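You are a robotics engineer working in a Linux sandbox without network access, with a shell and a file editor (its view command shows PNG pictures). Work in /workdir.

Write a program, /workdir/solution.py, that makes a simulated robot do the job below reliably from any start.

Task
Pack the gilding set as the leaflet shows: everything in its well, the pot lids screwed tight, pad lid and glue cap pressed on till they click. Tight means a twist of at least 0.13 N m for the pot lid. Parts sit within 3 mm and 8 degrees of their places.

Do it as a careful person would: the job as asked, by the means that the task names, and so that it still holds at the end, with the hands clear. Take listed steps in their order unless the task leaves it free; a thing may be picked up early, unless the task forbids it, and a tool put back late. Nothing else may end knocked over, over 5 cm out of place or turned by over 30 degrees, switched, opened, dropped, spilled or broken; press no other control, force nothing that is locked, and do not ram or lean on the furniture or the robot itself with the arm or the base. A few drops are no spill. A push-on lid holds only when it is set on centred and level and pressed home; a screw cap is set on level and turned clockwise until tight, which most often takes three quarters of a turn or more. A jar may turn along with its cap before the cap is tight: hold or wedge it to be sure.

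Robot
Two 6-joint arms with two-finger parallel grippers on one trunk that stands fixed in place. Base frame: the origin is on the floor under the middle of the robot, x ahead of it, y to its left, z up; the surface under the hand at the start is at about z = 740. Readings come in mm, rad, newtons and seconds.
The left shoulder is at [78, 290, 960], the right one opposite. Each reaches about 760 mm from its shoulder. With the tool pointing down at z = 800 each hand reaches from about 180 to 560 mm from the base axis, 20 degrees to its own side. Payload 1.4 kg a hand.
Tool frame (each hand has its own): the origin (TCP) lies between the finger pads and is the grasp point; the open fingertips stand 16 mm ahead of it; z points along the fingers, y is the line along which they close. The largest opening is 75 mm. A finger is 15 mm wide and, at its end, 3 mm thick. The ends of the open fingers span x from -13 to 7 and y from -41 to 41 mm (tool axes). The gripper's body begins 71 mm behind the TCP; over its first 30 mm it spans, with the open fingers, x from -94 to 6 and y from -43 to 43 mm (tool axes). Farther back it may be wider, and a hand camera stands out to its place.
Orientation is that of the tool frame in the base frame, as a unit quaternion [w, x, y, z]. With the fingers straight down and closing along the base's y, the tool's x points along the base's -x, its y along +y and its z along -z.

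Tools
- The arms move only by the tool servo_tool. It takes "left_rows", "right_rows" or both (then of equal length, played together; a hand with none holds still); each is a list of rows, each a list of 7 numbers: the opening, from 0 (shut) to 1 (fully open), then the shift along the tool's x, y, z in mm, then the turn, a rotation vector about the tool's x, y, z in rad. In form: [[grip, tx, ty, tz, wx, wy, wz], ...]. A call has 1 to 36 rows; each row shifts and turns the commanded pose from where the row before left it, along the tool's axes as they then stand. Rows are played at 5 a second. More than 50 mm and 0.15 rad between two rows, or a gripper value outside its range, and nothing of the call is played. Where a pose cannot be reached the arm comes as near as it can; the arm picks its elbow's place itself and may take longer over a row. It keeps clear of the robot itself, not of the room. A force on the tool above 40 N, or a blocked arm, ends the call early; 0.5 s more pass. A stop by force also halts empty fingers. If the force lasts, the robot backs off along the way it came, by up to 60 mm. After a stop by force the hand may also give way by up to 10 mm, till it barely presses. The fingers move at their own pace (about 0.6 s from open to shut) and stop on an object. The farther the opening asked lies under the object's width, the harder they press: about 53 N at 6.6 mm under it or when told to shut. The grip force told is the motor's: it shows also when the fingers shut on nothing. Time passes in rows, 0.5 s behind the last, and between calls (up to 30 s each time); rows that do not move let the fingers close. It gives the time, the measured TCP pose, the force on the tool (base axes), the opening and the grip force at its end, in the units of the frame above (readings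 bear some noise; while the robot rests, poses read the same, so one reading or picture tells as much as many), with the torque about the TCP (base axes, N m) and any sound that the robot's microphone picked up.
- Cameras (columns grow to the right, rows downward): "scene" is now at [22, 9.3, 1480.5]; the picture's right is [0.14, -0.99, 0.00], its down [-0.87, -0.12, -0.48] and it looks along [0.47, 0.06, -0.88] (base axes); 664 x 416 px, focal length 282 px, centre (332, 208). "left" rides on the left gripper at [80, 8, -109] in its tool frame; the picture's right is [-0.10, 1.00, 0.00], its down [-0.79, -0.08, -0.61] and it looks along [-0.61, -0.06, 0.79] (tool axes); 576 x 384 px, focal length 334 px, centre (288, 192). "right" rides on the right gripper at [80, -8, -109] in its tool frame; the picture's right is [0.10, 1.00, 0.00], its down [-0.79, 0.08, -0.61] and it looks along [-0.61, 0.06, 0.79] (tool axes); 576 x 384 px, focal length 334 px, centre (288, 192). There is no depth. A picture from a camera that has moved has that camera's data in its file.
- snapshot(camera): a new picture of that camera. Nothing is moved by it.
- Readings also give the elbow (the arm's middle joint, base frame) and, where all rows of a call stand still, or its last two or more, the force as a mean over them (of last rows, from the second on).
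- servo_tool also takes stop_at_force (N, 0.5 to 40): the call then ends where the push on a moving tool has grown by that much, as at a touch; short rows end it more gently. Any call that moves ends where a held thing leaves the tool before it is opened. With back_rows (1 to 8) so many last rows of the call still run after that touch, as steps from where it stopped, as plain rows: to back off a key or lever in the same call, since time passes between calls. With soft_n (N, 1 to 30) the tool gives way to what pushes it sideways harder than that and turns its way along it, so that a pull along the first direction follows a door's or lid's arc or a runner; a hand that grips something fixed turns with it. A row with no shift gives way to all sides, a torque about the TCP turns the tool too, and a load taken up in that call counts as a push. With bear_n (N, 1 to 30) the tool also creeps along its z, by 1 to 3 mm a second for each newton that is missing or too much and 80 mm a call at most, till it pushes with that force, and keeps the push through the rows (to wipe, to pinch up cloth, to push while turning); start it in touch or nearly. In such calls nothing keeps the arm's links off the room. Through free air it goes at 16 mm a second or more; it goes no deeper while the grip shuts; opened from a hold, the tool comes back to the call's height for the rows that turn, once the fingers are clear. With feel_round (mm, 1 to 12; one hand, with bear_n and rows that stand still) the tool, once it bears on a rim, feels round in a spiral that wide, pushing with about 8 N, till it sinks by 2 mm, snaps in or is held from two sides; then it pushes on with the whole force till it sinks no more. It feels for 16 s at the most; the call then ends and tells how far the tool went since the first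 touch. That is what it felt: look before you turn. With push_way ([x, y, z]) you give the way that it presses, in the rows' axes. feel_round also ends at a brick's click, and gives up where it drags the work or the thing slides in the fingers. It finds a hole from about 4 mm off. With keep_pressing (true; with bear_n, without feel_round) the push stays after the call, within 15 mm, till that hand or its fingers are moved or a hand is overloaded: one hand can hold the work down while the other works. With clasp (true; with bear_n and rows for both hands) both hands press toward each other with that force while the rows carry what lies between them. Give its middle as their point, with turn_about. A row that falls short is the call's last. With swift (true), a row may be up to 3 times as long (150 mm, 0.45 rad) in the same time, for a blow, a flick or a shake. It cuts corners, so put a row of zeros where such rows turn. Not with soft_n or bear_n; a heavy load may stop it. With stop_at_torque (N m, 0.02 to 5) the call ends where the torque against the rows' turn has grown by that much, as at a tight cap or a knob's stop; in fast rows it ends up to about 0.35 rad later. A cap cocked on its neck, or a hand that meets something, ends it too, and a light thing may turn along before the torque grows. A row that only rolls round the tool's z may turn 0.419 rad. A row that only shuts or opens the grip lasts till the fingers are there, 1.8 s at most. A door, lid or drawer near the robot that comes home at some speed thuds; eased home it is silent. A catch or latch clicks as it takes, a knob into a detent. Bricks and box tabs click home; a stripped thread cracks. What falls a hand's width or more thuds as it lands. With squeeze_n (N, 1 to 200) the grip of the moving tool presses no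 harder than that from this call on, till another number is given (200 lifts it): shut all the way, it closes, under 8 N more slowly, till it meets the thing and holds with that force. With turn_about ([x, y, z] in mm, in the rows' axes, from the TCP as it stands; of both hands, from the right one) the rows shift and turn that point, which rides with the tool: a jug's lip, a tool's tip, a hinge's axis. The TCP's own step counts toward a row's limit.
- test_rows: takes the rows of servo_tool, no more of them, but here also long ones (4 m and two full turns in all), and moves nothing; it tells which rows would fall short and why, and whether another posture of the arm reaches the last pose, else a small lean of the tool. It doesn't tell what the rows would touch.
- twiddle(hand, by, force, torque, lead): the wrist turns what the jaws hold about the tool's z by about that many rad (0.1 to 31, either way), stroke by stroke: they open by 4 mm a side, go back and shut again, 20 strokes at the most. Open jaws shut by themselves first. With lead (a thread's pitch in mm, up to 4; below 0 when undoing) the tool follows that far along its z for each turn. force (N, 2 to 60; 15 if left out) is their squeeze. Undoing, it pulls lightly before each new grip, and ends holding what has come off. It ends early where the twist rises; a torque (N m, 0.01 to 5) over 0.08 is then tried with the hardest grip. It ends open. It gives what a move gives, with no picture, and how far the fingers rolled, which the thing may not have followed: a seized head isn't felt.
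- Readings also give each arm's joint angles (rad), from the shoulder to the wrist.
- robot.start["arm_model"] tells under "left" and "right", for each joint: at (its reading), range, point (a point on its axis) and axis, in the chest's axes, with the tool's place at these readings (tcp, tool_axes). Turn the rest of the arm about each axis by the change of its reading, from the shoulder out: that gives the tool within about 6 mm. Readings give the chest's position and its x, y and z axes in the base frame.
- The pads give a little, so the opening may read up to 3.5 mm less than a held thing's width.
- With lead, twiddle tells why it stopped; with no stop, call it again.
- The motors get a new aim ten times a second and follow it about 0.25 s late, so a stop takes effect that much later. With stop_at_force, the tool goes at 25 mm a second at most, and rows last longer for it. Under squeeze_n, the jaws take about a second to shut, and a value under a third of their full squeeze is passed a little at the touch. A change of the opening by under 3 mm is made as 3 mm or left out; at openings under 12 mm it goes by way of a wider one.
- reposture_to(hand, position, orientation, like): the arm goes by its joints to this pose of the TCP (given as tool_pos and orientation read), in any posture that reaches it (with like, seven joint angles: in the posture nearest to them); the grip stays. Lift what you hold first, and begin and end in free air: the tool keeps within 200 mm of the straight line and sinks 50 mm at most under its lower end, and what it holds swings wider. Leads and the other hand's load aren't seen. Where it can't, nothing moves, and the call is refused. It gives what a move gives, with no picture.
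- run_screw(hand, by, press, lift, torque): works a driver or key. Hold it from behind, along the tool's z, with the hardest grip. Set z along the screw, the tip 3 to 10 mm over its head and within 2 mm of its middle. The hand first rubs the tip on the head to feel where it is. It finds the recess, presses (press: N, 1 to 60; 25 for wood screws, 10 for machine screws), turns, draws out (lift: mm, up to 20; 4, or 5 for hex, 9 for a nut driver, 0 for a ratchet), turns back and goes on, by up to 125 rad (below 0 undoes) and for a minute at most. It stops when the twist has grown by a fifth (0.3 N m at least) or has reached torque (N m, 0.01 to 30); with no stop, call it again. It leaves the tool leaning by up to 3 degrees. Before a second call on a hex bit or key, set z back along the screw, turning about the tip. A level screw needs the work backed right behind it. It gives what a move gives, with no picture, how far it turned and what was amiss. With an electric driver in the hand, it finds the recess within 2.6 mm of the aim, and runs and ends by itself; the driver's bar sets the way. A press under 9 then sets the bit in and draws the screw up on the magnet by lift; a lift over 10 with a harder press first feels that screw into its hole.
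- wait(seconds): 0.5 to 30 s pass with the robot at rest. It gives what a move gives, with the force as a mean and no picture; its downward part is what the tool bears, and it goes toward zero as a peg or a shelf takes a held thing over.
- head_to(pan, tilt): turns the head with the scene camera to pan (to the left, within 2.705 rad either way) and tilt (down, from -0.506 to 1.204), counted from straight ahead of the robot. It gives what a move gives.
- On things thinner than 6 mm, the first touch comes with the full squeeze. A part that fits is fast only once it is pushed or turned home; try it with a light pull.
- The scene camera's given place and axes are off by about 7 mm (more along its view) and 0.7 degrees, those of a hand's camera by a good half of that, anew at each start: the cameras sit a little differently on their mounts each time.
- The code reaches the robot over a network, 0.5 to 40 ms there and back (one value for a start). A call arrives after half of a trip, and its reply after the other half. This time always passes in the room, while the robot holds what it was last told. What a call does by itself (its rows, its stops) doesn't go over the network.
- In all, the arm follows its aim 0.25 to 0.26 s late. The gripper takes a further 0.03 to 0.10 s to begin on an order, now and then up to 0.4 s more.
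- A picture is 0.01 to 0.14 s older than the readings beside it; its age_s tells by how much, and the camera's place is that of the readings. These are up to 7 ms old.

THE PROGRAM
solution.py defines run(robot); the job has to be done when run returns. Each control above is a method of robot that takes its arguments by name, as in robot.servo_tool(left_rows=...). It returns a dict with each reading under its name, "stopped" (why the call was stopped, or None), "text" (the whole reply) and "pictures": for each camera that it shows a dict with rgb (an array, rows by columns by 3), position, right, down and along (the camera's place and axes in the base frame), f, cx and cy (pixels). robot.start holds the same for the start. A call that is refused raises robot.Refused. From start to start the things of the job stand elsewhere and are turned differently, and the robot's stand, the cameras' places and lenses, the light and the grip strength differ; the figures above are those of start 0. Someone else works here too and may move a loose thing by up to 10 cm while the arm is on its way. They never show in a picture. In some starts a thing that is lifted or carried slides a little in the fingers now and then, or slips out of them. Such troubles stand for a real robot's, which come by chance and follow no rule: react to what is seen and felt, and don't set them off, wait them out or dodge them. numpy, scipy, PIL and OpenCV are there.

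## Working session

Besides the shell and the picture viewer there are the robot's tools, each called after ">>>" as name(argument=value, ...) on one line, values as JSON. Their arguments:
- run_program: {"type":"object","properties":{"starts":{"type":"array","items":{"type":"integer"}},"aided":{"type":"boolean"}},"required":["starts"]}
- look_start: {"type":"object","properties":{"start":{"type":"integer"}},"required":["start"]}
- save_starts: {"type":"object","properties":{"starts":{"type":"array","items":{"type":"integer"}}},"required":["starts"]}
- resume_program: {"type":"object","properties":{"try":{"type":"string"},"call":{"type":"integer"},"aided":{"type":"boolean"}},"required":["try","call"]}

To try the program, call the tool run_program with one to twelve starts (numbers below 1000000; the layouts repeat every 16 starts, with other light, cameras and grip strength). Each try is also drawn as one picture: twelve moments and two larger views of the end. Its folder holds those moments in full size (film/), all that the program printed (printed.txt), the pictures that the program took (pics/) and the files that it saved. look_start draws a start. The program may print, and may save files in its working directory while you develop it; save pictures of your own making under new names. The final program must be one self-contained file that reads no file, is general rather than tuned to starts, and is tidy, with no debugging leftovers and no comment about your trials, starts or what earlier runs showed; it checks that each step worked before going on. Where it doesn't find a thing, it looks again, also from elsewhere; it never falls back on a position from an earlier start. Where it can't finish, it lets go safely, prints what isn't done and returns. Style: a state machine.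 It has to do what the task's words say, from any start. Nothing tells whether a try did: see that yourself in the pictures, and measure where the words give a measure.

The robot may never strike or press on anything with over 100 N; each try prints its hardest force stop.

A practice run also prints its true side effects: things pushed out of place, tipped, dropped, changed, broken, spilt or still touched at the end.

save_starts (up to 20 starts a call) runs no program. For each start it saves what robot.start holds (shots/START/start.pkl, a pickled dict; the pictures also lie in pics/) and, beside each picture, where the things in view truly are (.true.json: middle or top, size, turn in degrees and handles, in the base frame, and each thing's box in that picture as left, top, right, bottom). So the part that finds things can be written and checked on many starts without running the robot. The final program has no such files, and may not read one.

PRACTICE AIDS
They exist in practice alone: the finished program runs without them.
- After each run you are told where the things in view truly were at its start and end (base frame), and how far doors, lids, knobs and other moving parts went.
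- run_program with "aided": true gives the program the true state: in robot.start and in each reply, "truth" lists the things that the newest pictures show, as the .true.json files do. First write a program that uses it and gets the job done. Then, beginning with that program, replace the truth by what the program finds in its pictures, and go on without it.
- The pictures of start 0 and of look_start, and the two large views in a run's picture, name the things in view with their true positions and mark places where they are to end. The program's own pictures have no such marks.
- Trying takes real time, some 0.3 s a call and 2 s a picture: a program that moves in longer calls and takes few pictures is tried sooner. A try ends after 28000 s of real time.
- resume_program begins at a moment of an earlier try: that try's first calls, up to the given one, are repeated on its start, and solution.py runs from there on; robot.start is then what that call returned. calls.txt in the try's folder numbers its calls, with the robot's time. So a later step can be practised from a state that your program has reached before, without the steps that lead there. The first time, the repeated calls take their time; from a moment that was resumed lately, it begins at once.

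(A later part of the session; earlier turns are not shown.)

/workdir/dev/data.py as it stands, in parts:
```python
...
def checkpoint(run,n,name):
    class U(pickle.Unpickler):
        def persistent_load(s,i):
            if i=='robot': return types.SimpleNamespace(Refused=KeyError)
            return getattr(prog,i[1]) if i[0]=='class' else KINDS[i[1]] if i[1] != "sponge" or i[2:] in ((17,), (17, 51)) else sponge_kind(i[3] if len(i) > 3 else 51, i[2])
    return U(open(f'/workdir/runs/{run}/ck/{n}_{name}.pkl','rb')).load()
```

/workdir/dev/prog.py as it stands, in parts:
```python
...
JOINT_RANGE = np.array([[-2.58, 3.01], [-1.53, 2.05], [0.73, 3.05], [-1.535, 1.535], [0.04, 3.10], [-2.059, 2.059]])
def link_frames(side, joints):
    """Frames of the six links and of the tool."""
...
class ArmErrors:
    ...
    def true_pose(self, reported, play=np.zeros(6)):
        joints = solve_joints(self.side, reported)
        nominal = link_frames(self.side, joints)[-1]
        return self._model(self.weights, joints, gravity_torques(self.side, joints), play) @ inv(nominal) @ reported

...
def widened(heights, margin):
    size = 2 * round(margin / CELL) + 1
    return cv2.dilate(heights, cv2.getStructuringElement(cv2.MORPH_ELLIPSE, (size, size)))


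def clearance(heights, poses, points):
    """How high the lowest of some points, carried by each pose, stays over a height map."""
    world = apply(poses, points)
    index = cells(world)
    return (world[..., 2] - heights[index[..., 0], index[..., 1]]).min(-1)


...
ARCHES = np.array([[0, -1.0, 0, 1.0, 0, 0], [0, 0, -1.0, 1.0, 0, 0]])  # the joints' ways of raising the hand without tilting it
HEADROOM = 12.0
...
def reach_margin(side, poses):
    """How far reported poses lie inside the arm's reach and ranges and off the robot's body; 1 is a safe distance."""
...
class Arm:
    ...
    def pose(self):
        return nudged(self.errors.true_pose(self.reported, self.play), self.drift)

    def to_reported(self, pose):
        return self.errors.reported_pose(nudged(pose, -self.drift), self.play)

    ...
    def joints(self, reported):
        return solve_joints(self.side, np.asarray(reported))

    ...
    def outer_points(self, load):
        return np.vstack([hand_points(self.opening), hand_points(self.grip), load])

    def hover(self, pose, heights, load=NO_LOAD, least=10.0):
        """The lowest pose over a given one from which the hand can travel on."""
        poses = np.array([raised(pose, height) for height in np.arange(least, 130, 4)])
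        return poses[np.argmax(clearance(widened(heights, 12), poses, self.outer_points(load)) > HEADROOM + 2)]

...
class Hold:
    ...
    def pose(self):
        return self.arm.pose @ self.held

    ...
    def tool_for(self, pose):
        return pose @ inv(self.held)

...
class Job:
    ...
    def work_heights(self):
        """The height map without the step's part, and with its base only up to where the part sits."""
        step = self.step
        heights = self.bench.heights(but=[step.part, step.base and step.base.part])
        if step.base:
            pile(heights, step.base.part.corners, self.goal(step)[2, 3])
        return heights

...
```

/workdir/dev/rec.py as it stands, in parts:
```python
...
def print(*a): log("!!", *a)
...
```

```bash
cd /workdir; cat src/p5_arm.py src/p6_planning.py
```

```text
# ------------------------------------------------------------------------------------------------- the arms

FULL_OPENING = 75.0
NO_PUSH = np.zeros(6)
NO_LOAD = np.zeros((0, 3))
TRAY_COLOUR = np.array([135.0, 92.0, 167.0])
HAND_CORNERS = np.array([*itertools.product([-96, 7], [-55, 55], [-50, -66]), *itertools.product([-92, 7], [-44, 44], [-106]),
                         *itertools.product([100], [-26, 26], [-108, -135]), (0, -32, 16), (0, 32, 16), (-50, -45, -25), (-50, 45, -25),
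                         *circle(36, -170, 4) + [-44, 0, 0]], float)
ARCHES = np.array([[0, -1.0, 0, 1.0, 0, 0], [0, 0, -1.0, 1.0, 0, 0]])  # the joints' ways of raising the hand without tilting it
HEADROOM = 12.0
MOST_LAG = np.array([16, 16, 20, 0.06, 0.06, 0.06])


class Mishap(Exception):
    """Something did not go as it should."""


def reach_margin(side, poses):
    """How far reported poses lie inside the arm's reach and ranges and off the robot's body; 1 is a safe distance."""
    joints = solve_joints(side, poses)
    inside = np.minimum(joints - JOINT_RANGE[:, 0], JOINT_RANGE[:, 1] - joints).min(-1)
    corners = apply(poses, HAND_CORNERS)
    stand = (abs(corners) - STAND).max(-1).min(-1)
    mast = norm(corners[..., :2], axis=-1).min(-1)
    beside = apply(inv(link_frames(side, joints)[1]) @ poses, HAND_CORNERS)
    beside[..., 2] -= np.clip(beside[..., 2], 0, UPPER_ARM)
    upper_arm = norm(beside, axis=-1).min(-1)
    return np.min([inside / 0.07, (stand - 3) / 7, (mast - 80) / 10, (upper_arm - 60) / 12], axis=0)


def white_balance(view):
    return TRAY_COLOUR / np.median(view.rgb[bright_purple(view)], axis=0)


def heard_click(reply):
    return any(line.startswith("heard") and ("snap" in line or "click" in line) for line in reply["text"].splitlines())


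def wrench(force=(0, 0, 0), torque=(0, 0, 0)):
    return np.array([*force, *torque], float)


class Arm:
    """One arm with its gripper and camera; all poses given to it are true poses in the world."""

    def __init__(self, robot, hand):
        self.robot, self.hand, self.side = robot, hand, SIDES[hand]
        self.errors = ArmErrors(self.side)
        self.mount = nominal_mount(self.side)
        self.balance = np.ones(3)
        self.play = np.zeros(6)   # on which side of its backlash each joint lies
        self.drift = np.zeros(6)  # what the latest look at the tray adds to the learnt errors
        self.lag = np.zeros(6)    # by how much the joints trail their command in free air
        self.pushing = False
        self.clicked = False
        self.read(robot.start)
        self.command = self.reported
        self.grip = min(self.opening, FULL_OPENING)
        self.reported_mount = inv(self.reported) @ camera_pose(robot.start["pictures"][hand])

    def read(self, reply):
        w, x, y, z = reply[f"{self.hand}_orientation"]
        self.reported = frame(Rotation.from_quat([x, y, z, w]).as_matrix(), reply[f"{self.hand}_tool_pos"])
        self.opening = reply[f"{self.hand}_grip_width"]
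        self.torque = np.array(reply[f"{self.hand}_wrist_torque"])

    @property
    def pose(self):
        return nudged(self.errors.true_pose(self.reported, self.play), self.drift)

    def to_reported(self, pose):
        return self.errors.reported_pose(nudged(pose, -self.drift), self.play)

    def margin(self, poses):
        return reach_margin(self.side, poses @ inv(self.errors.true_pose(poses)) @ poses)

    def joints(self, reported):
        return solve_joints(self.side, np.asarray(reported))

    def follow(self, commands, pace=45.0, rest=0, **options):
        """Plays rows through the commanded poses, `pace` mm a row at most."""
        path = [self.command]
        for command in commands:
            path += between(path[-1], command, pace, min(pace / 120, 0.14))
        turns = np.diff(self.joints(path), axis=0)
        path += path[-1:] * rest
        steps = inv(path[:-1]) @ np.array(path[1:])
        grip = np.full(len(steps), self.grip / FULL_OPENING)
        rows = np.column_stack([grip, steps[:, :3, 3], rotation_vector(steps)]).round(6).tolist()
        before = self.joints(self.reported)
        for first in range(0, len(rows), 36):
            reply = self.robot.servo_tool(**{f"{self.hand}_rows": rows[first:first + 36]}, **options)
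            self.clicked |= heard_click(reply)
            if reply["stopped"]:
                break
        self.read(reply)
        self.command = self.reported if reply["stopped"] else path[-1]
        turns[-1] += self.joints(self.reported) - before - turns.sum(0)
        for turn in turns:
            self.play = np.clip(self.play + turn / 0.002, -1, 1)
        if reply["stopped"]:
            raise Mishap(reply["stopped"])

    def straighten(self):
        """Puts the arm, in free air, back into its usual posture and its command in step with its pose."""
        joints = np.clip(self.joints(raised(self.reported, 15)), *(JOINT_RANGE + [0.1, -0.1]).T)
        pose = link_frames(self.side, joints)[-1]
        x, y, z, w = Rotation.from_matrix(pose[:3, :3]).as_quat().tolist()
        self.read(self.robot.reposture_to(hand=self.hand, position=pose[:3, 3].tolist(), orientation=[w, x, y, z],
                                          like=np.insert(joints, 2, 0).tolist()))
        self.command, self.pushing = pose, False

    def note_lag(self):
        if not self.pushing:
            self.lag = self.joints(self.command) - self.joints(self.reported)

    def move(self, target, pace=15.0):
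        """Goes straight to a pose through free air."""
        self.note_lag()
        self.push([(pose, NO_PUSH) for pose in between(self.pose, target, pace, min(pace / 120, 0.14))], pace=1.2 * pace)
        self.pushing = False

    def push(self, stages, point=(0, 0, 0), pace=10.0, rest=1, **options):
        """Goes through (pose, wrench) stages, bending the soft joints so that a point of the tool gives the wrench."""
        joints = np.clip(self.joints(self.to_reported(np.array([pose for pose, _ in stages]))), *JOINT_RANGE.T)
        bends = [joint_torques(self.side, angles, point, load) / JOINT_STIFFNESS for angles, (_, load) in zip(joints, stages)]
        self.pushing = True
        self.follow(link_frames(self.side, joints + self.lag + bends)[-1], pace, rest, **options)

    def settle(self, target, tolerance=1.0, tries=4):
        """Corrects the tool's pose till it is near the target."""
        for _ in range(tries):
            error = gap(self.pose, target)
            if norm(error[:2]) < tolerance and abs(error[2]) < 1.5 * tolerance and norm(error[3:]) < 0.012 * tolerance:
                break
            self.move(nudged(self.pose, 0.8 * error), pace=8)
        if norm(gap(self.pose, target)[:3]) > tolerance + 6:
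            raise Mishap("the hand does not get to its place")

    def outer_points(self, load):
        return np.vstack([hand_points(self.opening), hand_points(self.grip), load])

    def hover(self, pose, heights, load=NO_LOAD, least=10.0):
        """The lowest pose over a given one from which the hand can travel on."""
        poses = np.array([raised(pose, height) for height in np.arange(least, 130, 4)])
        return poses[np.argmax(clearance(widened(heights, 12), poses, self.outer_points(load)) > HEADROOM + 2)]

    def rise(self, heights, least, load=NO_LOAD):
        self.move(self.hover(self.pose, heights, load, least), pace=12)

    def arch(self, start, end, heights, load):
        """Joint angles along a way that rises just enough to clear the height map, or None."""
        line, lifts, roomy = np.linspace(start, end, 60), np.arange(0, 0.65, 0.025), widened(heights, 12)
        limits, points = (JOINT_RANGE + [0.02, -0.02]).T, self.outer_points(load)
        for upward in ARCHES:
            poses = link_frames(self.side, np.clip(line[:, None] + lifts[:, None] * upward, *limits))[-1]
            free = (clearance(roomy, self.errors.true_pose(poses), points) > HEADROOM) & (reach_margin(self.side, poses) > 0.3)
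            needed = maximum_filter1d(free.argmax(1), 9)
            lift = np.max(lifts[needed] - 0.012 * abs(np.arange(60) - np.arange(60)[:, None]), axis=1)
            top = np.clip(line + lift[:, None] * upward, *limits)
            joints = np.vstack([np.linspace(start, top[0], 20), top, np.linspace(top[-1], end, 20)])
            margins = reach_margin(self.side, link_frames(self.side, joints)[-1])
            if free[np.arange(60), needed].all() and margins.min() >= min(margins[0], margins[-1], 0.3) - 0.1:
                return joints
        return None

    def way(self, target, heights, load=NO_LOAD):
        """Joint angles from here to a pose, clear of the height map with the hand and its load, or None."""
        start, end = self.joints([self.command, self.to_reported(target)])
        ways = [self.arch(start, end, heights, load)]
        if ways[0] is None:
            middle = [(start[0] + end[0]) / 2, 0.2, 1.6, 1.2, np.pi / 2, (start[5] + end[5]) / 2]
            ways = [self.arch(start, middle, heights, load), self.arch(middle, end, heights, load)]
        return None if any(way is None for way in ways) else np.vstack(ways)

    def travel(self, target, heights, load=NO_LOAD, pace=36.0):
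        """Goes joint by joint to a pose, starting and stopping gently."""
        for _ in range(2):
            if norm(gap(self.command, self.reported) / MOST_LAG) > 1:
                self.straighten()
            self.drift, self.pushing = np.zeros(6), False
            joints = self.way(target, heights, load)
            if joints is None:
                raise Mishap("no clear way")
            path = link_frames(self.side, joints)[-1]
            steps = gap(path[:-1], path[1:])
            run = np.append(0, np.cumsum(np.maximum(norm(steps[:, :3], axis=1) / pace, norm(steps[:, 3:], axis=1) / 0.13)))
            share = np.linspace(0, 1, int(1.3 * run[-1]) + 3)[1:]
            marks = run[-1] * (share - 0.3 * np.sin(2 * np.pi * share) / (2 * np.pi))
            self.follow(link_frames(self.side, np.column_stack([np.interp(marks, run, angles) for angles in joints.T]))[-1], rest=1)
            if norm(gap(self.pose, target)[:3]) < 22:
                return
        raise Mishap("the hand did not arrive")

    def set_grip(self, opening, squeeze=200):
        self.grip = float(np.clip(opening, 0, FULL_OPENING))
        self.follow([self.command], rest=3 if squeeze < 200 else 1, squeeze_n=squeeze)

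    def snapshot(self):
        picture = self.robot.snapshot(camera=self.hand)["pictures"][self.hand]
        self.reported = camera_pose(picture) @ inv(self.reported_mount)
        self.last_picture = picture
        return picture

    def look(self):
        return self.view_of(self.snapshot())

    def view_of(self, picture):
        return View(picture, self.pose @ self.mount, self.balance, gripper_cover(picture, self.side, self.mount, self.opening))

    def usable(self, poses, heights):
        """Those of the poses that the hand can travel to."""
        poses = poses[clearance(widened(heights, 12), poses, hand_points(FULL_OPENING)) > HEADROOM + 4]
        return poses[self.margin(poses) > 2]

    def viewpoints(self, target, distance, heights, dip=0.3):
        """Tool poses from which the camera sees a point `dip` beyond its picture's middle."""
        yaw, pitch, bank = np.meshgrid(np.radians(np.arange(-180, 180, 15)), np.radians(np.arange(-40, 31, 10)),
                                       np.radians([-15, 0, 15]))
        poses = spin(2, yaw.ravel()) @ spin(1, pitch.ravel()) @ spin(0, bank.ravel()) @ FINGERS_DOWN
        poses[:, :3, 3] = target - place_of(poses, place_of(self.mount, distance * unit(np.array([0, -dip, 1]))))
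        return self.usable(poses, heights)

    def coverage(self, poses, points):
        """How well the camera would show each point from each tool pose, with the fingers shut (0 to 1)."""
        picture = self.last_picture
        free = (~gripper_cover(picture, self.side, self.mount, 0)).astype(np.float32)
        free = cv2.erode(free, np.ones((61, 61)), borderValue=0)
        cameras = poses @ self.mount
        local = apply(inv(cameras), points)
        pixels = local[..., :2] / np.maximum(local[..., 2:], 5) * picture["f"] + [picture["cx"], picture["cy"]]
        distance = norm(local, axis=-1)
        slant = np.arccos((cameras[:, None, 2, 3] - points[:, 2]) / distance)
        shown = free[np.clip(pixels[..., 1], 0, free.shape[0] - 1).astype(int), np.clip(pixels[..., 0], 0, free.shape[1] - 1).astype(int)]
        return shown * ramp(distance, 500, 310) * (0.4 + 0.6 * ramp(slant, 0.25, 0.5)) * ramp(slant, 1.15, 0.9)


# ---------------------------------------------------------------------------------------------------- planning

YAWS = spin(2, np.arange(24) * np.pi / 12)
PITCHES = np.radians([0] + [sign * angle for sign in (-1, 1) for angle in (10, 20, 30, 38, 45, 52, 60, 68, 80, 90, 100, 115, 128, 138)])
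REACH_IN, LET_GO = 15.0, 7.0  # how much wider than a part the fingers open
TRANSFER_COST, MAKESHIFT_COST = 2.5, 4.0
SKEW, SKEW_OPENING = np.radians(25), 6.0
STROKE_STEP = np.radians(10)


def pad_depth(kind):
    """How far along the tool's z a part is held."""
    return 13.0 if kind.name == "cap" else 11.0


def grip_pose(kind, pitch, height):
    """The tool in a part's frame, closing along y, with the lowest corner of its fingertips at a height."""
    depth = pad_depth(kind)
    return shift(z=height + (16 - depth) * np.cos(pitch) + 6 * abs(np.sin(pitch))) @ spin(1, pitch) @ FINGERS_DOWN @ shift(z=-depth)


def lengthwise_grips(kind):
    """Makeshift grips on the two ends of a sponge or the cap."""
    turns = {"sponge": spin(2, np.pi / 2) @ spin(1, PITCHES),
             "cap": spin(0, np.pi * np.array([0.5, 0.5, -0.5, -0.5])) @ spin(1, np.radians([0, 7.5, 0, 7.5]))}
    return shift(*kind.middle) @ turns.get(kind.name, np.zeros((0, 4, 4))) @ FINGERS_DOWN @ shift(z=-13)


def squared_up(part):
    """A round part's pose, turned about its axis till its x is level; any other part's pose as it is."""
    if part.kind.symmetry != ROUND or lean(part.pose) < 0.1:
        return part.pose
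    axis = part.pose[:3, 2]
    level = unit(np.cross(UP, axis))
    return frame(np.array([level, np.cross(axis, level), axis]).T, part.pose[:3, 3])


@dataclass
class Transfer:
    """One carry: the arm, its pose in the part's frame, its opening on the part and before, and where the part is put."""
    arm: Arm
    grasp: np.ndarray
    width: float
    opening: float
    target: np.ndarray
    final: bool


class Planner:
    """Finds the cheapest chain of carries that takes a part to its goal, setting it down between them if need be."""

    def __init__(self, arms, room, heights, part, random, whim):
        self.arms, self.room, self.part, self.random, self.whim = arms, room, part, random, whim
        self.heights, self.roomy = heights, widened(heights, 6)
        kind = part.kind
        self.lying = lean(part.pose) > 1
        self.alike = YAWS[::24 // kind.symmetry]
        styles = list(itertools.product(quarter_turns(kind), kind.grip_heights,
                                        PITCHES if self.lying else PITCHES[abs(PITCHES) < 1.2]))
        ends = lengthwise_grips(kind)
        self.grips = np.array([*(face @ grip_pose(kind, pitch, height) for face, height, pitch in styles), *ends])
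        self.makeshift = np.arange(len(self.grips)) >= len(styles)
        self.widths = np.where(self.makeshift, kind.size.max(), kind.width)
        self.grip_costs = np.array([0.4 * kind.grip_heights.index(height) for _, height, _ in styles] + [MAKESHIFT_COST] * len(ends))

    def costs(self, places, spare, least=0.5):
        """What it costs to hold the part, by place, turn that looks the same, arm and grip; endless where it can't be."""
        poses = places[:, None, None] @ self.alike[:, None] @ self.grips
        costs = np.empty((len(self.arms),) + poses.shape[:3])
        for width in set(self.widths):
            costs[..., self.widths == width] = self.pose_costs(poses[:, :, self.widths == width], width + spare, least)
        return np.moveaxis(costs + self.whim * self.random.random(costs.shape), 0, 2)

    def pose_costs(self, poses, opening, least):
        points = hand_points(opening)
        clear = (poses[..., 2, 2] < -0.3) & (abs(poses[..., 2, 1]) < 0.6)
        clear[clear] = clearance(self.heights, poses[clear], points) > least
        chosen = poses[clear]
        costs = np.full((len(self.arms),) + clear.shape, np.inf)
        if len(chosen):
            common = ((np.arccos(np.minimum(-chosen[:, 2, 2], 1)) / 0.7) ** 2 + 3 * chosen[:, 2, 1] ** 2
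                      + 1.5 * ramp(clearance(self.roomy, chosen, points), least, least - 4))
            for index, arm in enumerate(self.arms):
                margin = np.minimum(arm.margin(chosen), arm.margin(raised(chosen, 60)))
                unseen = clearance(self.heights, chosen, np.linspace((0, 0, 11), arm.mount[:3, 3], 24)[3:]) < 3
                costs[index][clear] = np.where(margin > 1, common + 1.5 * ramp(margin, 3.5, 1) + 4 * unseen, np.inf)
        return costs

    def rests(self):
        """Poses in which the part can be set down on the board: standing, or lying as it does now."""
        kind, around = self.part.kind, widened(self.heights, 44)
        spots = [place_of(self.room.board, (u, v, 0)) for v in (-120, -85, -20, 45, 110) for u in np.arange(-330, 331, 30)]
        spots = [spot for spot in spots if around[tuple(cells(spot))] <= BOARD_TOP]
        wishes = itertools.product((350, 430), (-260, -170, -60, 40, 140, 250))
        chosen = {int(np.argmin([norm(spot[:2] - wish) for spot in spots])) for wish in wishes if spots}
        postures = list(YAWS[:24 // kind.symmetry])
        if self.lying:
            side = max(spin(0, np.pi / 2) @ YAWS[::6], key=lambda pose: pose[2, :3] @ self.part.pose[2, :3])
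            postures += list(YAWS @ resting(kind, side @ shift(*-kind.middle)))
        return np.array([upright(*spots[index], heading(self.room.tray)) @ posture for index in chosen for posture in postures])

    def plan(self, goal):
        """The first carry of the cheapest chain, or None.  Makeshift grips, the askew ones too, serve only to reach a rest."""
        part, places = self.part, goal[None]
        starts = np.array([shift(*part.middle) @ spin(2, skew) @ shift(*-part.middle) @ part.pose for skew in (0, SKEW, -SKEW)])
        picks = np.concatenate([self.costs(starts[:1], REACH_IN), self.costs(starts[1:], REACH_IN + SKEW_OPENING) + MAKESHIFT_COST])
        picks += self.grip_costs
        puts = np.where(self.makeshift, np.inf, 1.5 * self.costs(places, LET_GO, 0.3))
        direct, by_rest = puts.min((0, 1)), np.full(puts.shape[2:], np.inf)
        rests = self.rests() if (picks[0] + direct).min() >= picks.min() + direct.min() + TRANSFER_COST else ()
        if len(rests):
            at_rests = self.costs(rests, REACH_IN)
            for _ in range(3):
                onward = (at_rests + np.minimum(direct, by_rest) + self.grip_costs).min((1, 2, 3), keepdims=True)
                by_rest = (at_rests + onward + TRANSFER_COST).min((0, 1))
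            places, puts = np.concatenate([places, rests]), np.concatenate([puts, at_rests + onward + TRANSFER_COST])
        totals = picks + np.array([np.minimum(direct, by_rest), by_rest, by_rest])[:, None]
        if not np.isfinite(totals.min()):
            return None
        start, first, arm, grip = np.unravel_index(totals.argmin(), totals.shape)
        puts[0] += np.inf if start else 0
        place, last = np.unravel_index(puts[..., arm, grip].argmin(), puts.shape[:2])
        return Transfer(self.arms[arm], inv(part.pose) @ starts[start] @ self.alike[first] @ self.grips[grip],
                        self.widths[grip], self.widths[grip] + REACH_IN + (SKEW_OPENING if start else 0),
                        places[place] @ self.alike[last] @ inv(self.alike[first]), place == 0)


def plan_strokes(arms, heights, lid, random, whim):
    """The arm, and its poses from the start to the end of the best clockwise stroke about a lid, or None."""
    kind, best = KINDS["lid"], None
    turns = np.arange(40, -40, -1) * STROKE_STEP
    for arm, pitch in itertools.product(arms, np.radians([0, -10, -20, -30, -38])):
        poses = lid @ spin(2, turns) @ grip_pose(kind, pitch, 4.5)
        good = (arm.margin(poses) > 1.3) & (arm.margin(raised(poses, 45)) > 0.7)
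        good &= clearance(heights, poses, hand_points(kind.width + 12)) > 0.5
        good[1:] &= abs(np.diff(arm.joints(poses), axis=0)).max(1) < 0.6
        for fine, run in itertools.groupby(range(len(turns)), good.__getitem__):
            run = list(run)
            rating = min(len(run), 16) + 6 * pitch + 0.02 * len(run) + 2 * whim * random.random()
            if fine and len(run) > 3 and (best is None or rating > best[0]):
                spare = max(len(run) - 16, 0) // 2
                best = rating, arm, poses[run[spare:spare + 16]]
    return best and best[1:]
```

```bash
cd /workdir; grep -n -B14 -A25 'INSERT: no clear way' runs/031_start75/log.txt | cut -c1-200
```

```text
119-     push [252] [-0. -0. -1.] err [ 1.7 -1.8 -0.7 -0.8 -1.6 -0.2] F [-0.8 -1.2  0.7] T [0.07 0.05 0.04] w 34.2
120-     push [253] [-0.  -0.  -0.4] err [ 2.  -1.   1.8 -0.8 -1.6 -0.1] F [ 6.8  6.1 -1.1] T [-0.04  0.07  0.03] w 34.2
121-CHECK [255] t505 real760 pad lid onto the pad
122-   sits pad lid v256 drift [ 0.8 -0.6 -0.7 -0.  -0.  -0.1] True [r0.94 e11.4 [ 0.5 -0.3 -0. ] 0] [r0.94 e11.4 [ 0.5 -0.6  0.2] 0] [r0.53 e4.9 [-0.1 -3.7  8.1] 0] [r0.55 e5.1 [-0.  -0.9 11.4] 4] es
123-CHOOSE [256] t505 real760 pad lid onto the pad
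124-INSPECT [256] t505 real760 dropper into its well
125-   again dropper v259 drift [ 1.   1.4 -0.4 -0.2  0.   0. ] r1.21 moved 1 est-true [ 0.7  0.3 -0. ] tilt 0/0 yaw 3/-77
126-   plan left final True w 24/39 pitch -10 z 39 to [390.6  19.  756. ] margins 3.7 6.6
127-PICK [259] t517 real768 dropper into its well
128-   keep dropper v261 drift [ 0.  -0.9 -1.2 -0.   0.3 -0.2] True r1.34 est-true [0.3 0.5 0. ] tilt 0/0 yaw 10/-77
129-   keep dropper v265 drift [ 0.7  0.9 -1.7 -0.1  0.6  0. ] True r1.26 est-true [ 0.4  0.4 -0. ] tilt 1/0 yaw 17/-77
130-   gripped 23.0 off plan [ 0.5 -0.  -0.1  0.1 -0.1 -0.3]
131-   watch dropper v270 drift [ 0.7  1.  -1.7 -0.1  0.3  0.1] s0.99 n86 moved [-0.2 -0.  -0.  -0.1  0.  -0.1] est-true [ 0.8  0.8 -0.3] tilt 1/1 yaw 17/-77
132-INSERT [270] t533 real781 dropper into its well
133:!! INSERT: no clear way
134-RECOVER [270] t533 real781 dropper into its well
135-!! RECOVER: no clear way
136-RECOVER [272] t536 real785 dropper into its well
137-!! RECOVER: no clear way
138-RECOVER [275] t539 real789 dropper into its well
139-     push [278] [-0.  -0.  -0.4] err [144.3 122.    4.7  -0.4  -0.5  72. ] F [ 1.3  0.4 -1.3] T [ 0.02  0.01 -0.02] w 23.0
140-CHOOSE [283] t550 real797 dropper into its well
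141-INSPECT [283] t550 real797 dropper into its well
142-   again dropper v285 drift [ 0.7  0.4 -0.1 -0.2  0.  -0. ] r1.14 moved 10 est-true [ 1.1  0.3 -0. ] tilt 0/0 yaw -5/-82
143-   plan left final True w 24/39 pitch 20 z 39 to [390.6  19.  756. ] margins 7.0 13.5
144-PICK [285] t556 real802 dropper into its well
145-   keep dropper v287 drift [-0.5 -2.   0.3  0.  -0.3 -0.3] True r1.22 est-true [1.3 0.1 0.2] tilt 0/0 yaw -8/-82
146-   keep dropper v290 drift [ 0.  -0.4  0.2 -0.2 -0.6 -0.1] True r1.27 est-true [1.4 0.4 0.4] tilt 0/0 yaw -6/-82
147-   gripped 23.0 off plan [-0.6 -0.   0.2  0.1  0.   0.2]
148-   watch dropper v297 drift [-0.   0.1 -0.4 -0.3 -0.6 -0.1] s0.99 n107 moved [-0.  -0.2 -0.1  0.1  0.3 -0.1] est-true [1.1 0.5 0.3] tilt 1/1 yaw -5/-82
149-INSERT [297] t570 real811 dropper into its well
150-   watch dropper v299 drift [ 0.   1.  -0.6  0.  -0.   0.1] s1.00 n108 moved [ 0.  -0.   0.   0.2  0.1 -0.2] est-true [ 0.  -0.8 -0.8] tilt 1/1 yaw -89/-166
151-   watch dropper v301 drift [-0.2  0.2 -0.1 -0.  -0.   0. ] s1.00 n109 moved [ 0.  -0.  -0.   0.1  0.1 -0.1] est-true [ 0.2 -1.6 -1. ] tilt 8/9 yaw -90/-167
152-   watch dropper v303 drift [-0.4 -0.1 -0.  -0.1 -0.  -0. ] s0.99 n108 moved [-0.  0. -0. -0.  0. -0.] est-true [ 0.3 -1.2 -0.4] tilt 9/10 yaw -91/-167
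153-     push [308] [-0.  -0.  -0.7] err [ 1.6 -1.2  7.9 -5.9 -6.1  0. ] F [-0.4 -0.5  1.9] T [ 0.07 -0.02 -0.02] w 23.0
154-     push [309] [-0.9  0.8 -0.7] err [-1.2 -0.   5.9 -6.2 -5.6  0.2] F [ 0.4 -1.5 -0.4] T [-0.02  0.01 -0.04] w 23.0
155-     push [310] [-0.6  0.6 -1. ] err [-1.9 -0.  -0.3 -0.6  0.7  0.1] F [-0.7 -0.2  0.1] T [-0.01 -0.01 -0.02] w 23.0
156-     push [311] [-0. -0. -3.] err [-1.7 -0.  -0.6 -0.6  0.6  0.1] F [-1.8  0.9  3.9] T [-0.03  0.   -0.04] w 23.0
157-     push [312] [-0.  -0.  -0.4] err [-1.5 -0.3 -0.1 -0.8  0.8  0.1] F [-1.4  0.9 -0.4] T [-0.07  0.01 -0.04] w 23.0
158-CHECK [314] t591 real843 dropper into its well
```

```bash
cd /workdir; cat src/p4_room.py; sed -n 1,60p src/p3_parts.py | grep -n -i 'Kind(' | head; cat dev/x_c1.py
```

```text
# ------------------------------------------------------------------------------------------------ obstacles

CELL, MAP_CORNER, MAP_SHAPE = 2.0, np.array([-100.0, -900.0]), (650, 900)
LEAFLET_WIDTH, LEAFLET_DEPTH, LEAFLET_HEIGHT = 430.0, 153.0, 266.0
LEAFLET_PICTURES = np.array([(102.0, 24, 42), (-107, 26, 46), (-155, 112, 194)])
TABLE_RIM = 75.0
STAND = np.array([160.0, 430.0, 857.0])  # the front, the side and the top of the plate that bears the arms


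def cells(points):
    return np.clip(np.round((points[..., :2] - MAP_CORNER) / CELL).astype(int), 0, np.array(MAP_SHAPE) - 1)


def pile(heights, points, height, margin=0.0):
    """Raises a height map over the convex footprint of some points."""
    ring = circle(margin, corners=8)
    hull = cv2.convexHull(cells((points[:, None] + ring).reshape(-1, 3))[:, ::-1].astype(np.int32))
    x, y, width, depth = cv2.boundingRect(hull)
    patch = cv2.fillConvexPoly(np.zeros((depth, width), np.float32), hull - [x, y], float(height))
    np.maximum(heights[y:y + depth, x:x + width], patch, out=heights[y:y + depth, x:x + width])


def widened(heights, margin):
    size = 2 * round(margin / CELL) + 1
    return cv2.dilate(heights, cv2.getStructuringElement(cv2.MORPH_ELLIPSE, (size, size)))


def clearance(heights, poses, points):
    """How high the lowest of some points, carried by each pose, stays over a height map."""
    world = apply(poses, points)
    index = cells(world)
    return (world[..., 2] - heights[index[..., 0], index[..., 1]]).min(-1)


def hand_points(opening):
    """Points on the fingers, the gripper's body, the camera and the wrist, in the tool frame."""
    profile = [(6, z) for z in (16, 8, 0, -12, -25, -38, -50, -62)] + [
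        (0, 16), (-6, 16), (-13, 8), (-21, 0), (-31, -10), (-42, -21), (-52, -29), (-63, -36), (-80, -44), (-98, -51), (-98, -64)]
    fingers = [(x, sign * (opening / 2 + outer * np.interp(z, [-50, -12, 16], [24, 8, 3])), z)
               for x, z in profile for sign in (-1, 1) for outer in (0, 1)]
    body = itertools.product(np.linspace(-96, 8, 7), np.linspace(-46, 46, 7), [-64])
    back = itertools.product([-96, 8], np.linspace(-46, 46, 5), [-85, -108])
    camera = [(x, y, z) for x, z in ((28, -116), (48, -116), (66, -116), (85, -105), (104, -120), (88, -138)) for y in (-26, -9, 9, 26)]
    wrist = [point + [-44, 0, z] for point in circle(42, corners=10) for z in (-130, -180)]
    return np.array([*fingers, *body, *back, *camera, *wrist], float)


def patches(view, colour):
    """Convex outlines of the patches of one colour, the largest first."""
    mask = ((view.maps[colour] > 0.6) * view.open).astype(np.uint8)
    mask = cv2.morphologyEx(mask, cv2.MORPH_CLOSE, np.ones((5, 5), np.uint8))
    hulls = [cv2.convexHull(contour).astype(np.float32)
             for contour in cv2.findContours(mask, cv2.RETR_EXTERNAL, cv2.CHAIN_APPROX_SIMPLE)[0]]
    return sorted((hull for hull in hulls if cv2.contourArea(hull) > 4), key=cv2.contourArea, reverse=True)


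def centroid(hull):
    moments = cv2.moments(hull)
    return np.array([moments["m10"], moments["m01"]]) / moments["m00"] if moments["m00"] > 1 else hull[:, 0].mean(0)


def find_leaflet(view, tray):
    """The middle of the leaflet's foot (y to the back), from its three dark pictures, or None."""
    spots = np.array([centroid(hull) for hull in patches(view, "purple")[1:4]])
    if len(spots) < 3:
        return None
    fit = least_squares(lambda p: (view.project(apply(upright(*p[:2], TABLE_TOP, p[2]), LEAFLET_PICTURES)) - spots).ravel(),
                        [*place_of(tray, (0, 200, 0))[:2], heading(tray)], x_scale=[200, 200, 1])
    return upright(*fit.x[:2], TABLE_TOP, fit.x[2]) if abs(fit.fun).max() < 5 else None


class Room:
    """The fixed things: table, board, tray, leaflet and the robot's own posts."""

    def __init__(self, tray, leaflet):
        self.tray = tray
        self.board = tray @ shift(*BOARD_CENTRE, BOARD_TOP - TRAY_TOP)
        self.leaflet = self.board @ shift(0, BOARD_SIZE[1] / 2 + 40, TABLE_TOP - BOARD_TOP) if leaflet is None else leaflet
        self.heights = np.zeros(MAP_SHAPE, np.float32)
        pile(self.heights, apply(self.board, rectangle(1700, 900) + [0, 450 - BOARD_SIZE[1] / 2 - TABLE_RIM, 0]), TABLE_TOP)
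        pile(self.heights, apply(self.board, rectangle(*BOARD_SIZE)), BOARD_TOP)
        for corner in rectangle(TRAY_SIZE[0] - 16, TRAY_SIZE[1] - 16):
            pile(self.heights, apply(tray, rectangle(34, 34) + corner), BOARD_TOP + 7)
        pile(self.heights, apply(tray, rectangle(*TRAY_SIZE)), TRAY_TOP)
        for back in np.arange(0, LEAFLET_DEPTH, 4):
            strip = rectangle(LEAFLET_WIDTH, LEAFLET_DEPTH - back) + [0, (LEAFLET_DEPTH + back) / 2, 0]
            pile(self.heights, apply(self.leaflet, strip), TABLE_TOP + (back + 4) * LEAFLET_HEIGHT / LEAFLET_DEPTH, 8)
        pile(self.heights, rectangle(*2 * STAND[:2]), STAND[2])
        for post in (SHOULDER, SHOULDER * [1, -1, 1], np.zeros(3)):
            pile(self.heights, circle(70) + post, 1050)

    def ground(self, point):
        """Height of the table, the board or the tray under a point."""
        if (abs(place_of(inv(self.tray), point)[:2]) < np.array(TRAY_SIZE) / 2).all():
            return TRAY_TOP
        return BOARD_TOP if (abs(place_of(inv(self.board), point)[:2]) < np.array(BOARD_SIZE) / 2).all() else TABLE_TOP

    def supports(self, point):
        """Planes on which a part near a point may rest: the ground, and slopes down from the board's edge."""
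        local = place_of(inv(self.board), point)
        planes = [shift(z=height) for height in {self.ground(point + corner) for corner in rectangle(16, 16)}]
        for quarter in range(4):
            edge = spin(2, quarter * np.pi / 2) @ shift(x=BOARD_SIZE[quarter % 2] / 2)
            beyond, along, _ = place_of(inv(edge), local)
            if -8 < beyond < 26 and abs(along) < BOARD_SIZE[1 - quarter % 2] / 2 + 15:
                planes += [self.board @ edge @ spin(1, slope) for slope in (0.3, 0.5)]
        return planes

    def bears(self, part):
        """Whether a part that stands level could do so here, given the board's edge."""
        inside = (np.array(BOARD_SIZE) / 2 - abs(apply(inv(self.board), [part.middle, *part.corners])[:, :2])).min(1)
        return inside[0] > -3 if part.corners[:, 2].min() > (TABLE_TOP + BOARD_TOP) / 2 else inside.max() < 4

    def cuts_tray(self, part):
        """Whether a part would reach into the tray elsewhere than at a well."""
        core = apply(inv(self.tray), 0.75 * part.corners + 0.25 * part.middle)
        inside = (abs(core[:, :2]) < np.array(TRAY_SIZE) / 2).all(1) & (core[:, 2] < -2)
        return inside.any() and min(norm(core.mean(0)[:2] - centre) for centre, _ in WELLS.values()) > 12

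    def hides(self, points, eye, floor):
        """Which points lie below a floor or behind the fixed things."""
        rays = points[:, None] + unit(eye - points)[:, None] * np.array([6, 12, 24, 40, 60, 80])[:, None]
        return (points[:, 2] < floor) | (clearance(self.heights, np.eye(4), rays) < -1)

    def in_the_open(self, point, eye):
        """Whether a point lies over the table, within the arms' reach, and is not behind the leaflet."""
        ray = np.linspace(point + 25 * UP, eye, 40)[:20]
        return (self.heights[tuple(cells(point))] >= TABLE_TOP and point[0] > STAND[0]
                and np.hypot(point[0] - SHOULDER[0], abs(point[1]) - SHOULDER[1]) < 760
                and clearance(self.heights, np.eye(4), ray) > 0)
_ls = leaflet_steps
def leaflet_steps(c): return [s for s in _ls(c) if s.name in ("pad", "pad lid", "dropper", "cap")]
_sh = Hold.slide_home
def _tr(arm):
    arm.snapshot(); return [(t["name"][:8], t["centre"], t["tilt"], t["yaw"]) for t in arm.robot.truth if "pad" in t["name"]]
def sh(self, goal, depth, back, heights, whim):
    if back < 0 and not G.get("tested"):
        G["tested"] = 1; rng = np.random.default_rng()
        for i in range(3):
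            e = rng.normal(0, 1.0, 2)
            left = _sh(self, shift(*e, 0) @ goal, depth, back, heights, 6)
            log("!! TRIAL", f1(e), f"left {left:.1f}", _tr(self.arm))
            if self.arm.clicked: return 0
            self.withdraw(goal, 29)
    left = _sh(self, goal, depth, back, heights, whim)
    if back < 0: log("!! REAL", f"left {left:.1f}", _tr(self.arm))
    return left
Hold.slide_home = sh
```

```bash
cd /workdir/dev; cat data.py | head -50; cat > t1.py <<'E'
from data import *
job=checkpoint('031_start75',270,'insert')
b=job.bench; hold=job.hold; arm=hold.arm
np.set_printoptions(precision=2,suppress=True,linewidth=200)
heights=job.work_heights(); goal=job.transfer.target
tgt=arm.hover(hold.tool_for(goal),heights,hold.load,36)
print(arm.pose[:3,3],tgt[:3,3], hold.pose[:3,3])
start,end=arm.joints([arm.command,arm.to_reported(tgt)])
print(start,end,JOINT_RANGE.T)
for a,c in((start,end),):
    line, lifts, roomy = np.linspace(a, c, 60), np.arange(0, 0.65, 0.025), widened(heights, 12)
    limits, points = (JOINT_RANGE + [0.02, -0.02]).T, arm.outer_points(hold.load)
    for upward in ARCHES:
        poses = link_frames(arm.side, np.clip(line[:, None] + lifts[:, None] * upward, *limits))[-1]
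        c1=clearance(roomy, arm.errors.true_pose(poses), points); m=reach_margin(arm.side, poses)
        free=(c1>HEADROOM)&(m>.3)
        needed = maximum_filter1d(free.argmax(1), 9)
        print(free.argmax(1), free[np.arange(60),needed].astype(int))
        print(c1[0].round(),m[0].round(1))
E
./py t1.py
```

```text
import pickle,cv2,numpy as np,json,glob
import prog
from prog import *
np.set_printoptions(precision=2,suppress=True,linewidth=200)
def load(run):
    R=[]; f=open(f'/workdir/runs/{run}/rec.pkl','rb')
    while True:
        try: R.append(pickle.load(f))
        except Exception: break
    return R
class Run:
    def __init__(s,run):
        s.run=run; s.R=load(run); s.pics={r['n']:r for r in s.R if r['kind']=='pic'}; s.views={r['n']:r for r in s.R if r['kind']=='view'}
        import os
        s.placed={r['n']:r['pose'] for r in s.R if r['kind']=='placed'}; s.fits=[r for r in s.R if r['kind']=='fit']
        fs=sorted((f for f in glob.glob(f'/workdir/runs/{run}/pics/*.png') if not os.path.basename(f).startswith('000_')),key=lambda f:int(os.path.basename(f).split('_')[0])); s.files=dict(zip(sorted(s.pics),fs[len(fs)-len(s.pics):]))
        if os.path.isdir(f'/workdir/runs/{run}/p'): s.files={n:f'/workdir/runs/{run}/p/{n}.png' for n in s.pics}
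        rm=[r for r in s.R if r['kind']=='room']
        if rm: s.rm=rm[0]; s.room=Room(s.rm['tray'],s.rm['leaflet'])
    def picture(s,n):
        r=s.pics[n]; return dict(r['meta'],rgb=cv2.imread(s.files[n])[...,::-1].copy())
    def view(s,n):
        p=s.picture(n)
        if s.pics[n]['cam']=='scene': v=View(p,s.rm['scene_error']@camera_pose(p),s.rm['scene_balance'])
        else:
            r=s.views[n]; v=View(p,s.placed.get(n,r['pose']),r['balance'],gripper_cover(p,SIDES[r['hand']],r['mount'],r['opening']))
        v.n=n; return v
    def survey(s): return [n for r in s.R if r['kind']=='survey' for n in r['n']]
    def truth(s):
        T={}
        for tr in [s.rm.get('start_truth') or []]+[r['truth'] or [] for r in s.pics.values()]:
            for t in tr: T[t['name'],tuple(t['centre'])]=t
        c=[t for t in T.values() if 'insert' in t['name']]
        if c: c=np.array(c[0]['centre'][:2])
        else: c=np.round((s.room.tray[:2,3]-[32,0])/50)*50+[32,0]
        W=s.room.tray@inv(upright(*c,768,-np.pi/2))
        return [dict(t,world=place_of(W,t['centre']),wyaw=np.radians(t['yaw'])+heading(W)) for t in T.values() if 'gilding' not in t['name']]

import io,types
def checkpoint(run,n,name):
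    class U(pickle.Unpickler):
        def persistent_load(s,i):
            if i=='robot': return types.SimpleNamespace(Refused=KeyError)
            return getattr(prog,i[1]) if i[0]=='class' else KINDS[i[1]] if i[1] != "sponge" or i[2:] in ((17,), (17, 51)) else sponge_kind(i[3] if len(i) > 3 else 51, i[2])
    return U(open(f'/workdir/runs/{run}/ck/{n}_{name}.pkl','rb')).load()
[534.13 146.34 801.26] [392.5   20.11 830.62] [534.36 144.05 762.65]
[0.2  0.88 1.29 0.86 1.43 2.04] [0.56 0.91 1.14 1.15 1.43 1.05] [[-2.58 -1.53  0.73 -1.53  0.04 -2.06]
 [ 3.01  2.05  3.05  1.53  3.1   2.06]]
[0 0 0 0 0 0 1 1 1 1 1 1 1 1 1 1 1 1 1 1 1 1 1 1 1 1 1 1 0 0 0 0 0 0 0 0 0 0 0 0 0 0 0 0 0 0 0 0 0 0 0 0 0 0 0 0 0 0 0 0] [0 1 1 1 1 1 1 1 1 1 1 1 1 1 1 1 1 1 1 1 1 1 1 1 1 1 1 1 1 1 1 1 1 1 1 1 1 1 1 1 1 1 1 1 1 1 1 1 1 1 1 1 1 1 1 1 1 1 1 1]
[ 21.  32.  43.  54.  65.  59.  69.  80.  90. 100. 111. 121. 131. 141. 150. 160. 169. 179. 188. 197. 205. 214. 206. 214. 222. 230.] [0.3 0.3 0.3 0.3 0.3 0.3 0.3 0.3 0.3 0.3 0.3 0.3 0.3 0.3 0.3 0.3 0.3 0.3 0.3 0.3 0.3 0.3 0.3 0.3 0.3 0.3]
[0 0 0 0 0 0 2 2 1 1 1 1 1 1 1 1 1 1 1 1 1 1 1 1 1 1 1 1 0 0 0 0 0 0 0 0 0 0 0 0 0 0 0 0 0 0 0 0 0 0 0 0 0 0 0 0 0 0 0 0] [0 1 1 1 1 1 1 1 1 1 1 1 1 1 1 1 1 1 1 1 1 1 1 1 1 1 1 1 1 1 1 1 1 1 1 1 1 1 1 1 1 1 1 1 1 1 1 1 1 1 1 1 1 1 1 1 1 1 1 1]
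[ 21.  27.  33.  39.  45.  51.  58.  64.  70.  76.  83.  89.  95. 101. 108. 114. 120. 127. 133. 139. 145. 152. 155. 154. 153. 152.] [0.3 0.3 0.3 0.3 0.3 0.3 0.3 0.3 0.3 0.3 0.3 0.3 0.3 0.3 0.3 0.3 0.3 0.3 0.3 0.3 0.3 0.3 0.3 0.3 0.3 0.3]
```

```bash
cd /workdir; cat src/p4b_finding.py
```

```text
# ------------------------------------------------------------------------------------------- finding the parts

# How far a fit may change a part's height and its tilt.
STIFF, AT_HEIGHT, SLOPING, LOOSE = (0.3, 0.012), (0.3, 0.1), (2.0, 0.08), (6.0, 0.25)
PLAUSIBLE, CLEAR, CERTAIN = 0.55, 0.8, 0.92


@dataclass(eq=False)
class Sighting(Part):
    """A part as fitted to a picture.  A rating of 1 is as good as its kind usually gets; evidence counts edges."""
    rating: float = 0.0
    evidence: float = 0.0
    freedom: tuple = STIFF


def freedom_of(part):
    return SLOPING if abs(wrap(lean(part.pose), np.pi / 2)) > 0.08 else STIFF


def quarter_turns(kind):
    """The turns under which a part keeps its shape but shows its print differently; the first is no turn."""
    return spin(2, np.arange(4 if kind.symmetry == 1 else 1) * np.pi / 2)


def resting(kind, poses):
    poses = np.array(poses).reshape(-1, 4, 4)
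    poses[:, 2, 3] = -apply(poses, kind.body.corners)[..., 2].min(1)
    return poses


def postures(kind):
    """How a part can stand, and how it can lie, on a level plane, with every turn that looks different."""
    turns = spin(2, np.arange(24) * np.pi / 12)
    standing = turns[:24 // (4 if kind.symmetry == 1 else kind.symmetry)]
    lying = turns[:{"lid": 0, "pad": 0, "pad lid": 0, "sponge": 12, "cap": 12}.get(kind.name, 24)] @ spin(0, np.pi / 2)
    return resting(kind, standing), resting(kind, lying)


POSTURES = {name: postures(kind) for name, kind in KINDS.items()}
USUAL_SHARE = {"gold pot": 0.55, "magenta pot": 0.66, "blue pot": 0.66, "green pot": 0.66, "brush": 0.7, "dropper": 0.7, "star": 0.75}


def inner_pixels(hull):
    """Pixels spread over a convex outline."""
    corners = hull[np.linspace(0, len(hull) - 1, 10).astype(int), 0]
    middle = centroid(hull)
    return np.vstack([middle + (corners - middle) * share for share in (0.45, 0.8)])


def sight(view, kind, pose, freedom=STIFF, reach=3.0, unhidden=lambda outline, pose: outline):
    """Fits a part to a picture, from a guess that may be off by `reach` mm."""
    pixels = np.clip(reach * view.focal / norm(pose[:3, 3] - view.pose[:3, 3]), 2.5, 16)
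    fit = fit_pose([view], pose, lambda view, pose: unhidden(kind.outline(view, pose), pose), (pixels, max(pixels / 2, 2), 1.7, 1.5),
                   [reach, reach, *freedom, freedom[1], 0.2], pivot=kind.middle)
    colour = 1.0
    if kind.colour != "clear" and not kind.banded:
        colour = 0.55 + 0.45 * min(sample(view.maps[kind.colour], inner_pixels(kind.patch_in(view, fit.pose))).mean() / 0.3, 1)
    rating = colour * fit.count / (fit.count / max(fit.share, 0.01) + 8) / USUAL_SHARE.get(kind.name, 0.85)
    return Sighting(kind, fit.pose, rating, rating * fit.count ** 0.5, freedom)


def slide_to(view, pose, plane, point, pixel):
    """The pose slid along a plane till a point of it shows at a pixel."""
    eye, ray, anchor = view.pose[:3, 3], view.rays(pixel), place_of(pose, point)
    return shift(*eye + ray * ((anchor - eye) @ plane[:3, 2]) / (ray @ plane[:3, 2]) - anchor) @ pose


def scan(view, kind, plane, posture, pixel):
    """The place on a plane, near a pixel, where a part in some posture best meets the edges and its colour."""
    centre = kind.patch.mean(0)
    pose = slide_to(view, plane @ posture, plane, centre, pixel)
    outline = kind.outline(view, pose)
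    points = apply(pose, outline.points)
    pixels = view.project(points)
    along = view.project(points + 0.2 * outline.tangents @ pose[:3, :3].T) - pixels
    directions = np.round(np.arctan2(along[:, 0], -along[:, 1]) * 8 / np.pi).astype(int) % 8
    span = 18 * view.focal / norm(pose[:3, 3] - view.pose[:3, 3])
    steps = np.round(np.linspace(-span, span, 25)).astype(int)

    def window(pixels):
        x, y = np.round(pixels).astype(int).T[..., None, None]
        return np.clip(y + steps[:, None], 0, view.rgb.shape[0] - 1), np.clip(x + steps, 0, view.rgb.shape[1] - 1)

    score = view.edge_maps[(directions[:, None, None], *window(pixels))].mean(0)
    if kind.colour != "clear":
        score *= 0.3 + view.maps[kind.colour][window(inner_pixels(kind.patch_in(view, pose)))].mean(0)
    row, column = np.unravel_index(score.argmax(), score.shape)
    return score.max(), slide_to(view, pose, plane, centre, pixel + steps[[column, row]])


def clear_lid_spots(room, view):
    """Pixels at which thin bright lines form a square of the pad lid's size."""
    pale = cv2.GaussianBlur(view.rgb.min(2), (0, 0), 0.8)
    lines = np.clip(pale / (cv2.medianBlur(np.clip(pale, 0, 255).astype(np.uint8), 9) + 10.0) - 0.96, 0, 0.12)
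    x, y = np.meshgrid(*[np.arange(-240, 240, 1.25)] * 2)
    points = np.stack([x, y, np.full(x.shape, 11.5)], -1) + view.on_level(view.centre * [1, 0.6], BOARD_TOP)
    plan = sample((lines * cv2.erode(view.open, np.ones((7, 7)))).astype(np.float32), view.project(points))
    best = np.zeros(plan.shape, np.float32)
    for turn in np.arange(12) * np.pi / 24:
        sides = []
        for quarter in range(4):
            side = apply(spin(2, turn + quarter * np.pi / 2), [(17, -14, 0), (17, 14, 0)])[:, :2] / 1.25 + 20
            stroke = cv2.line(np.zeros((41, 41), np.float32), *(side * 16).astype(int), 1.0, 2, cv2.LINE_8, 4)
            sides.append(cv2.filter2D(plan, -1, stroke / stroke.sum()))
        best = np.maximum(best, np.sort(sides, axis=0)[:2].mean(0))
    rows, columns = np.nonzero((best == cv2.dilate(best, np.ones((25, 25)))) & (best > 0.008))
    spots = [points[rows[i], columns[i]] for i in np.argsort(-best[rows, columns])]
    return [view.project(spot) for spot in spots if room.in_the_open(spot, view.pose[:3, 3])][:8]


def weighed(room, sighting):
    """The sighting, rated down if it has the part rest in an unusual or impossible way."""
    weight = {STIFF: 1.0, SLOPING: 0.97, LOOSE: 0.85}[sighting.freedom]
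    weight *= 0.85 if lean(sighting.pose) > 1 and sighting.kind.name != "cap" else 1
    weight *= 0.8 if sighting.freedom == STIFF and not room.bears(sighting) else 1
    weight *= 0.4 if room.cuts_tray(sighting) else 1
    return Sighting(sighting.kind, sighting.pose, weight * sighting.rating, weight * sighting.evidence, sighting.freedom)


def best_sighting(room, view, kind, pixel):
    """The best fit of one kind near a pixel."""
    standing, lying = POSTURES[kind.name]
    planes = room.supports(view.on_level(pixel, BOARD_TOP + kind.patch[:, 2].mean()))
    fits = []
    for postures in (standing, lying):
        if fits and kind.name != "cap" and max(fit.rating for fit in fits) > CERTAIN:
            break
        for plane in (plane for plane in planes if postures is standing or not lean(plane)):
            guesses = sorted((scan(view, kind, plane, posture, pixel) for posture in postures), key=lambda guess: -guess[0])
            for _, pose in guesses[:2]:
                fit = sight(view, kind, pose, SLOPING if lean(plane) else STIFF)
                fits.append(weighed(room, fit))
                if fit.rating > 0.3:
                    fits += [weighed(room, sight(view, kind, fit.pose @ turn, fit.freedom, 1.5)) for turn in quarter_turns(kind)[1:]]
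    return max(fits, key=lambda fit: fit.evidence)


def spot_parts(room, view, kinds, known, wanted=lambda spot: True):
    """Sightings of some kinds at the wanted spots, leaving out what the known parts account for."""
    eye, sightings = view.pose[:3, 3], []
    for colour in sorted({kind.colour for kind in kinds}, key=lambda colour: (colour == "clear", colour)):
        if colour == "clear":
            seeds = [(pixel, None) for pixel in clear_lid_spots(room, view)]
        else:
            seeds = [(centroid(patch), patch) for patch in patches(view, colour)[:40]]
        for pixel, patch in seeds:
            spot = view.on_level(pixel, BOARD_TOP + 12)
            if not (wanted(spot) and room.in_the_open(spot, eye)):
                continue
            for kind in (kind for kind in kinds if kind.colour == colour):
                usual = cv2.contourArea(kind.patch_in(view, shift(*spot - 12 * UP))) + 20
                settled = known + [sighting for sighting in sightings if sighting.rating > CERTAIN]
                if ((patch is None or 0.15 < cv2.contourArea(patch) / usual < 2.6)
                        and not any(part.covers(eye, view.rays(pixel)) for part in settled)):
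                    sightings.append(best_sighting(room, view, kind, pixel))
    return sightings


def sort_out(sightings, known=()):
    """The best sightings that neither overlap nor make more parts of a kind than the set has."""
    parts = list(known)
    for sighting in sorted(sightings, key=lambda sighting: -sighting.rating):
        if (sighting.rating > PLAUSIBLE and all(norm(sighting.middle - part.middle) > 23 for part in parts)
                and sum(part.kind is sighting.kind for part in parts) < COUNTS[sighting.kind.name]):
            parts.append(sighting)
    return parts[len(known):]


def hollowness(view, cap):
    """Above zero if the cap's underside shows as a dark hole in a lighter ring, below zero if as an even disc."""
    hole, ring = (np.median(sample(view.rgb[..., 2], view.project(apply(cap, np.vstack([circle(radius) for radius in radii])))))
                  for radii in ((1.5, 3, 4.2), (6.9,)))
    return np.clip(0.82 - hole / (ring + 1), -0.2, 0.4)
```

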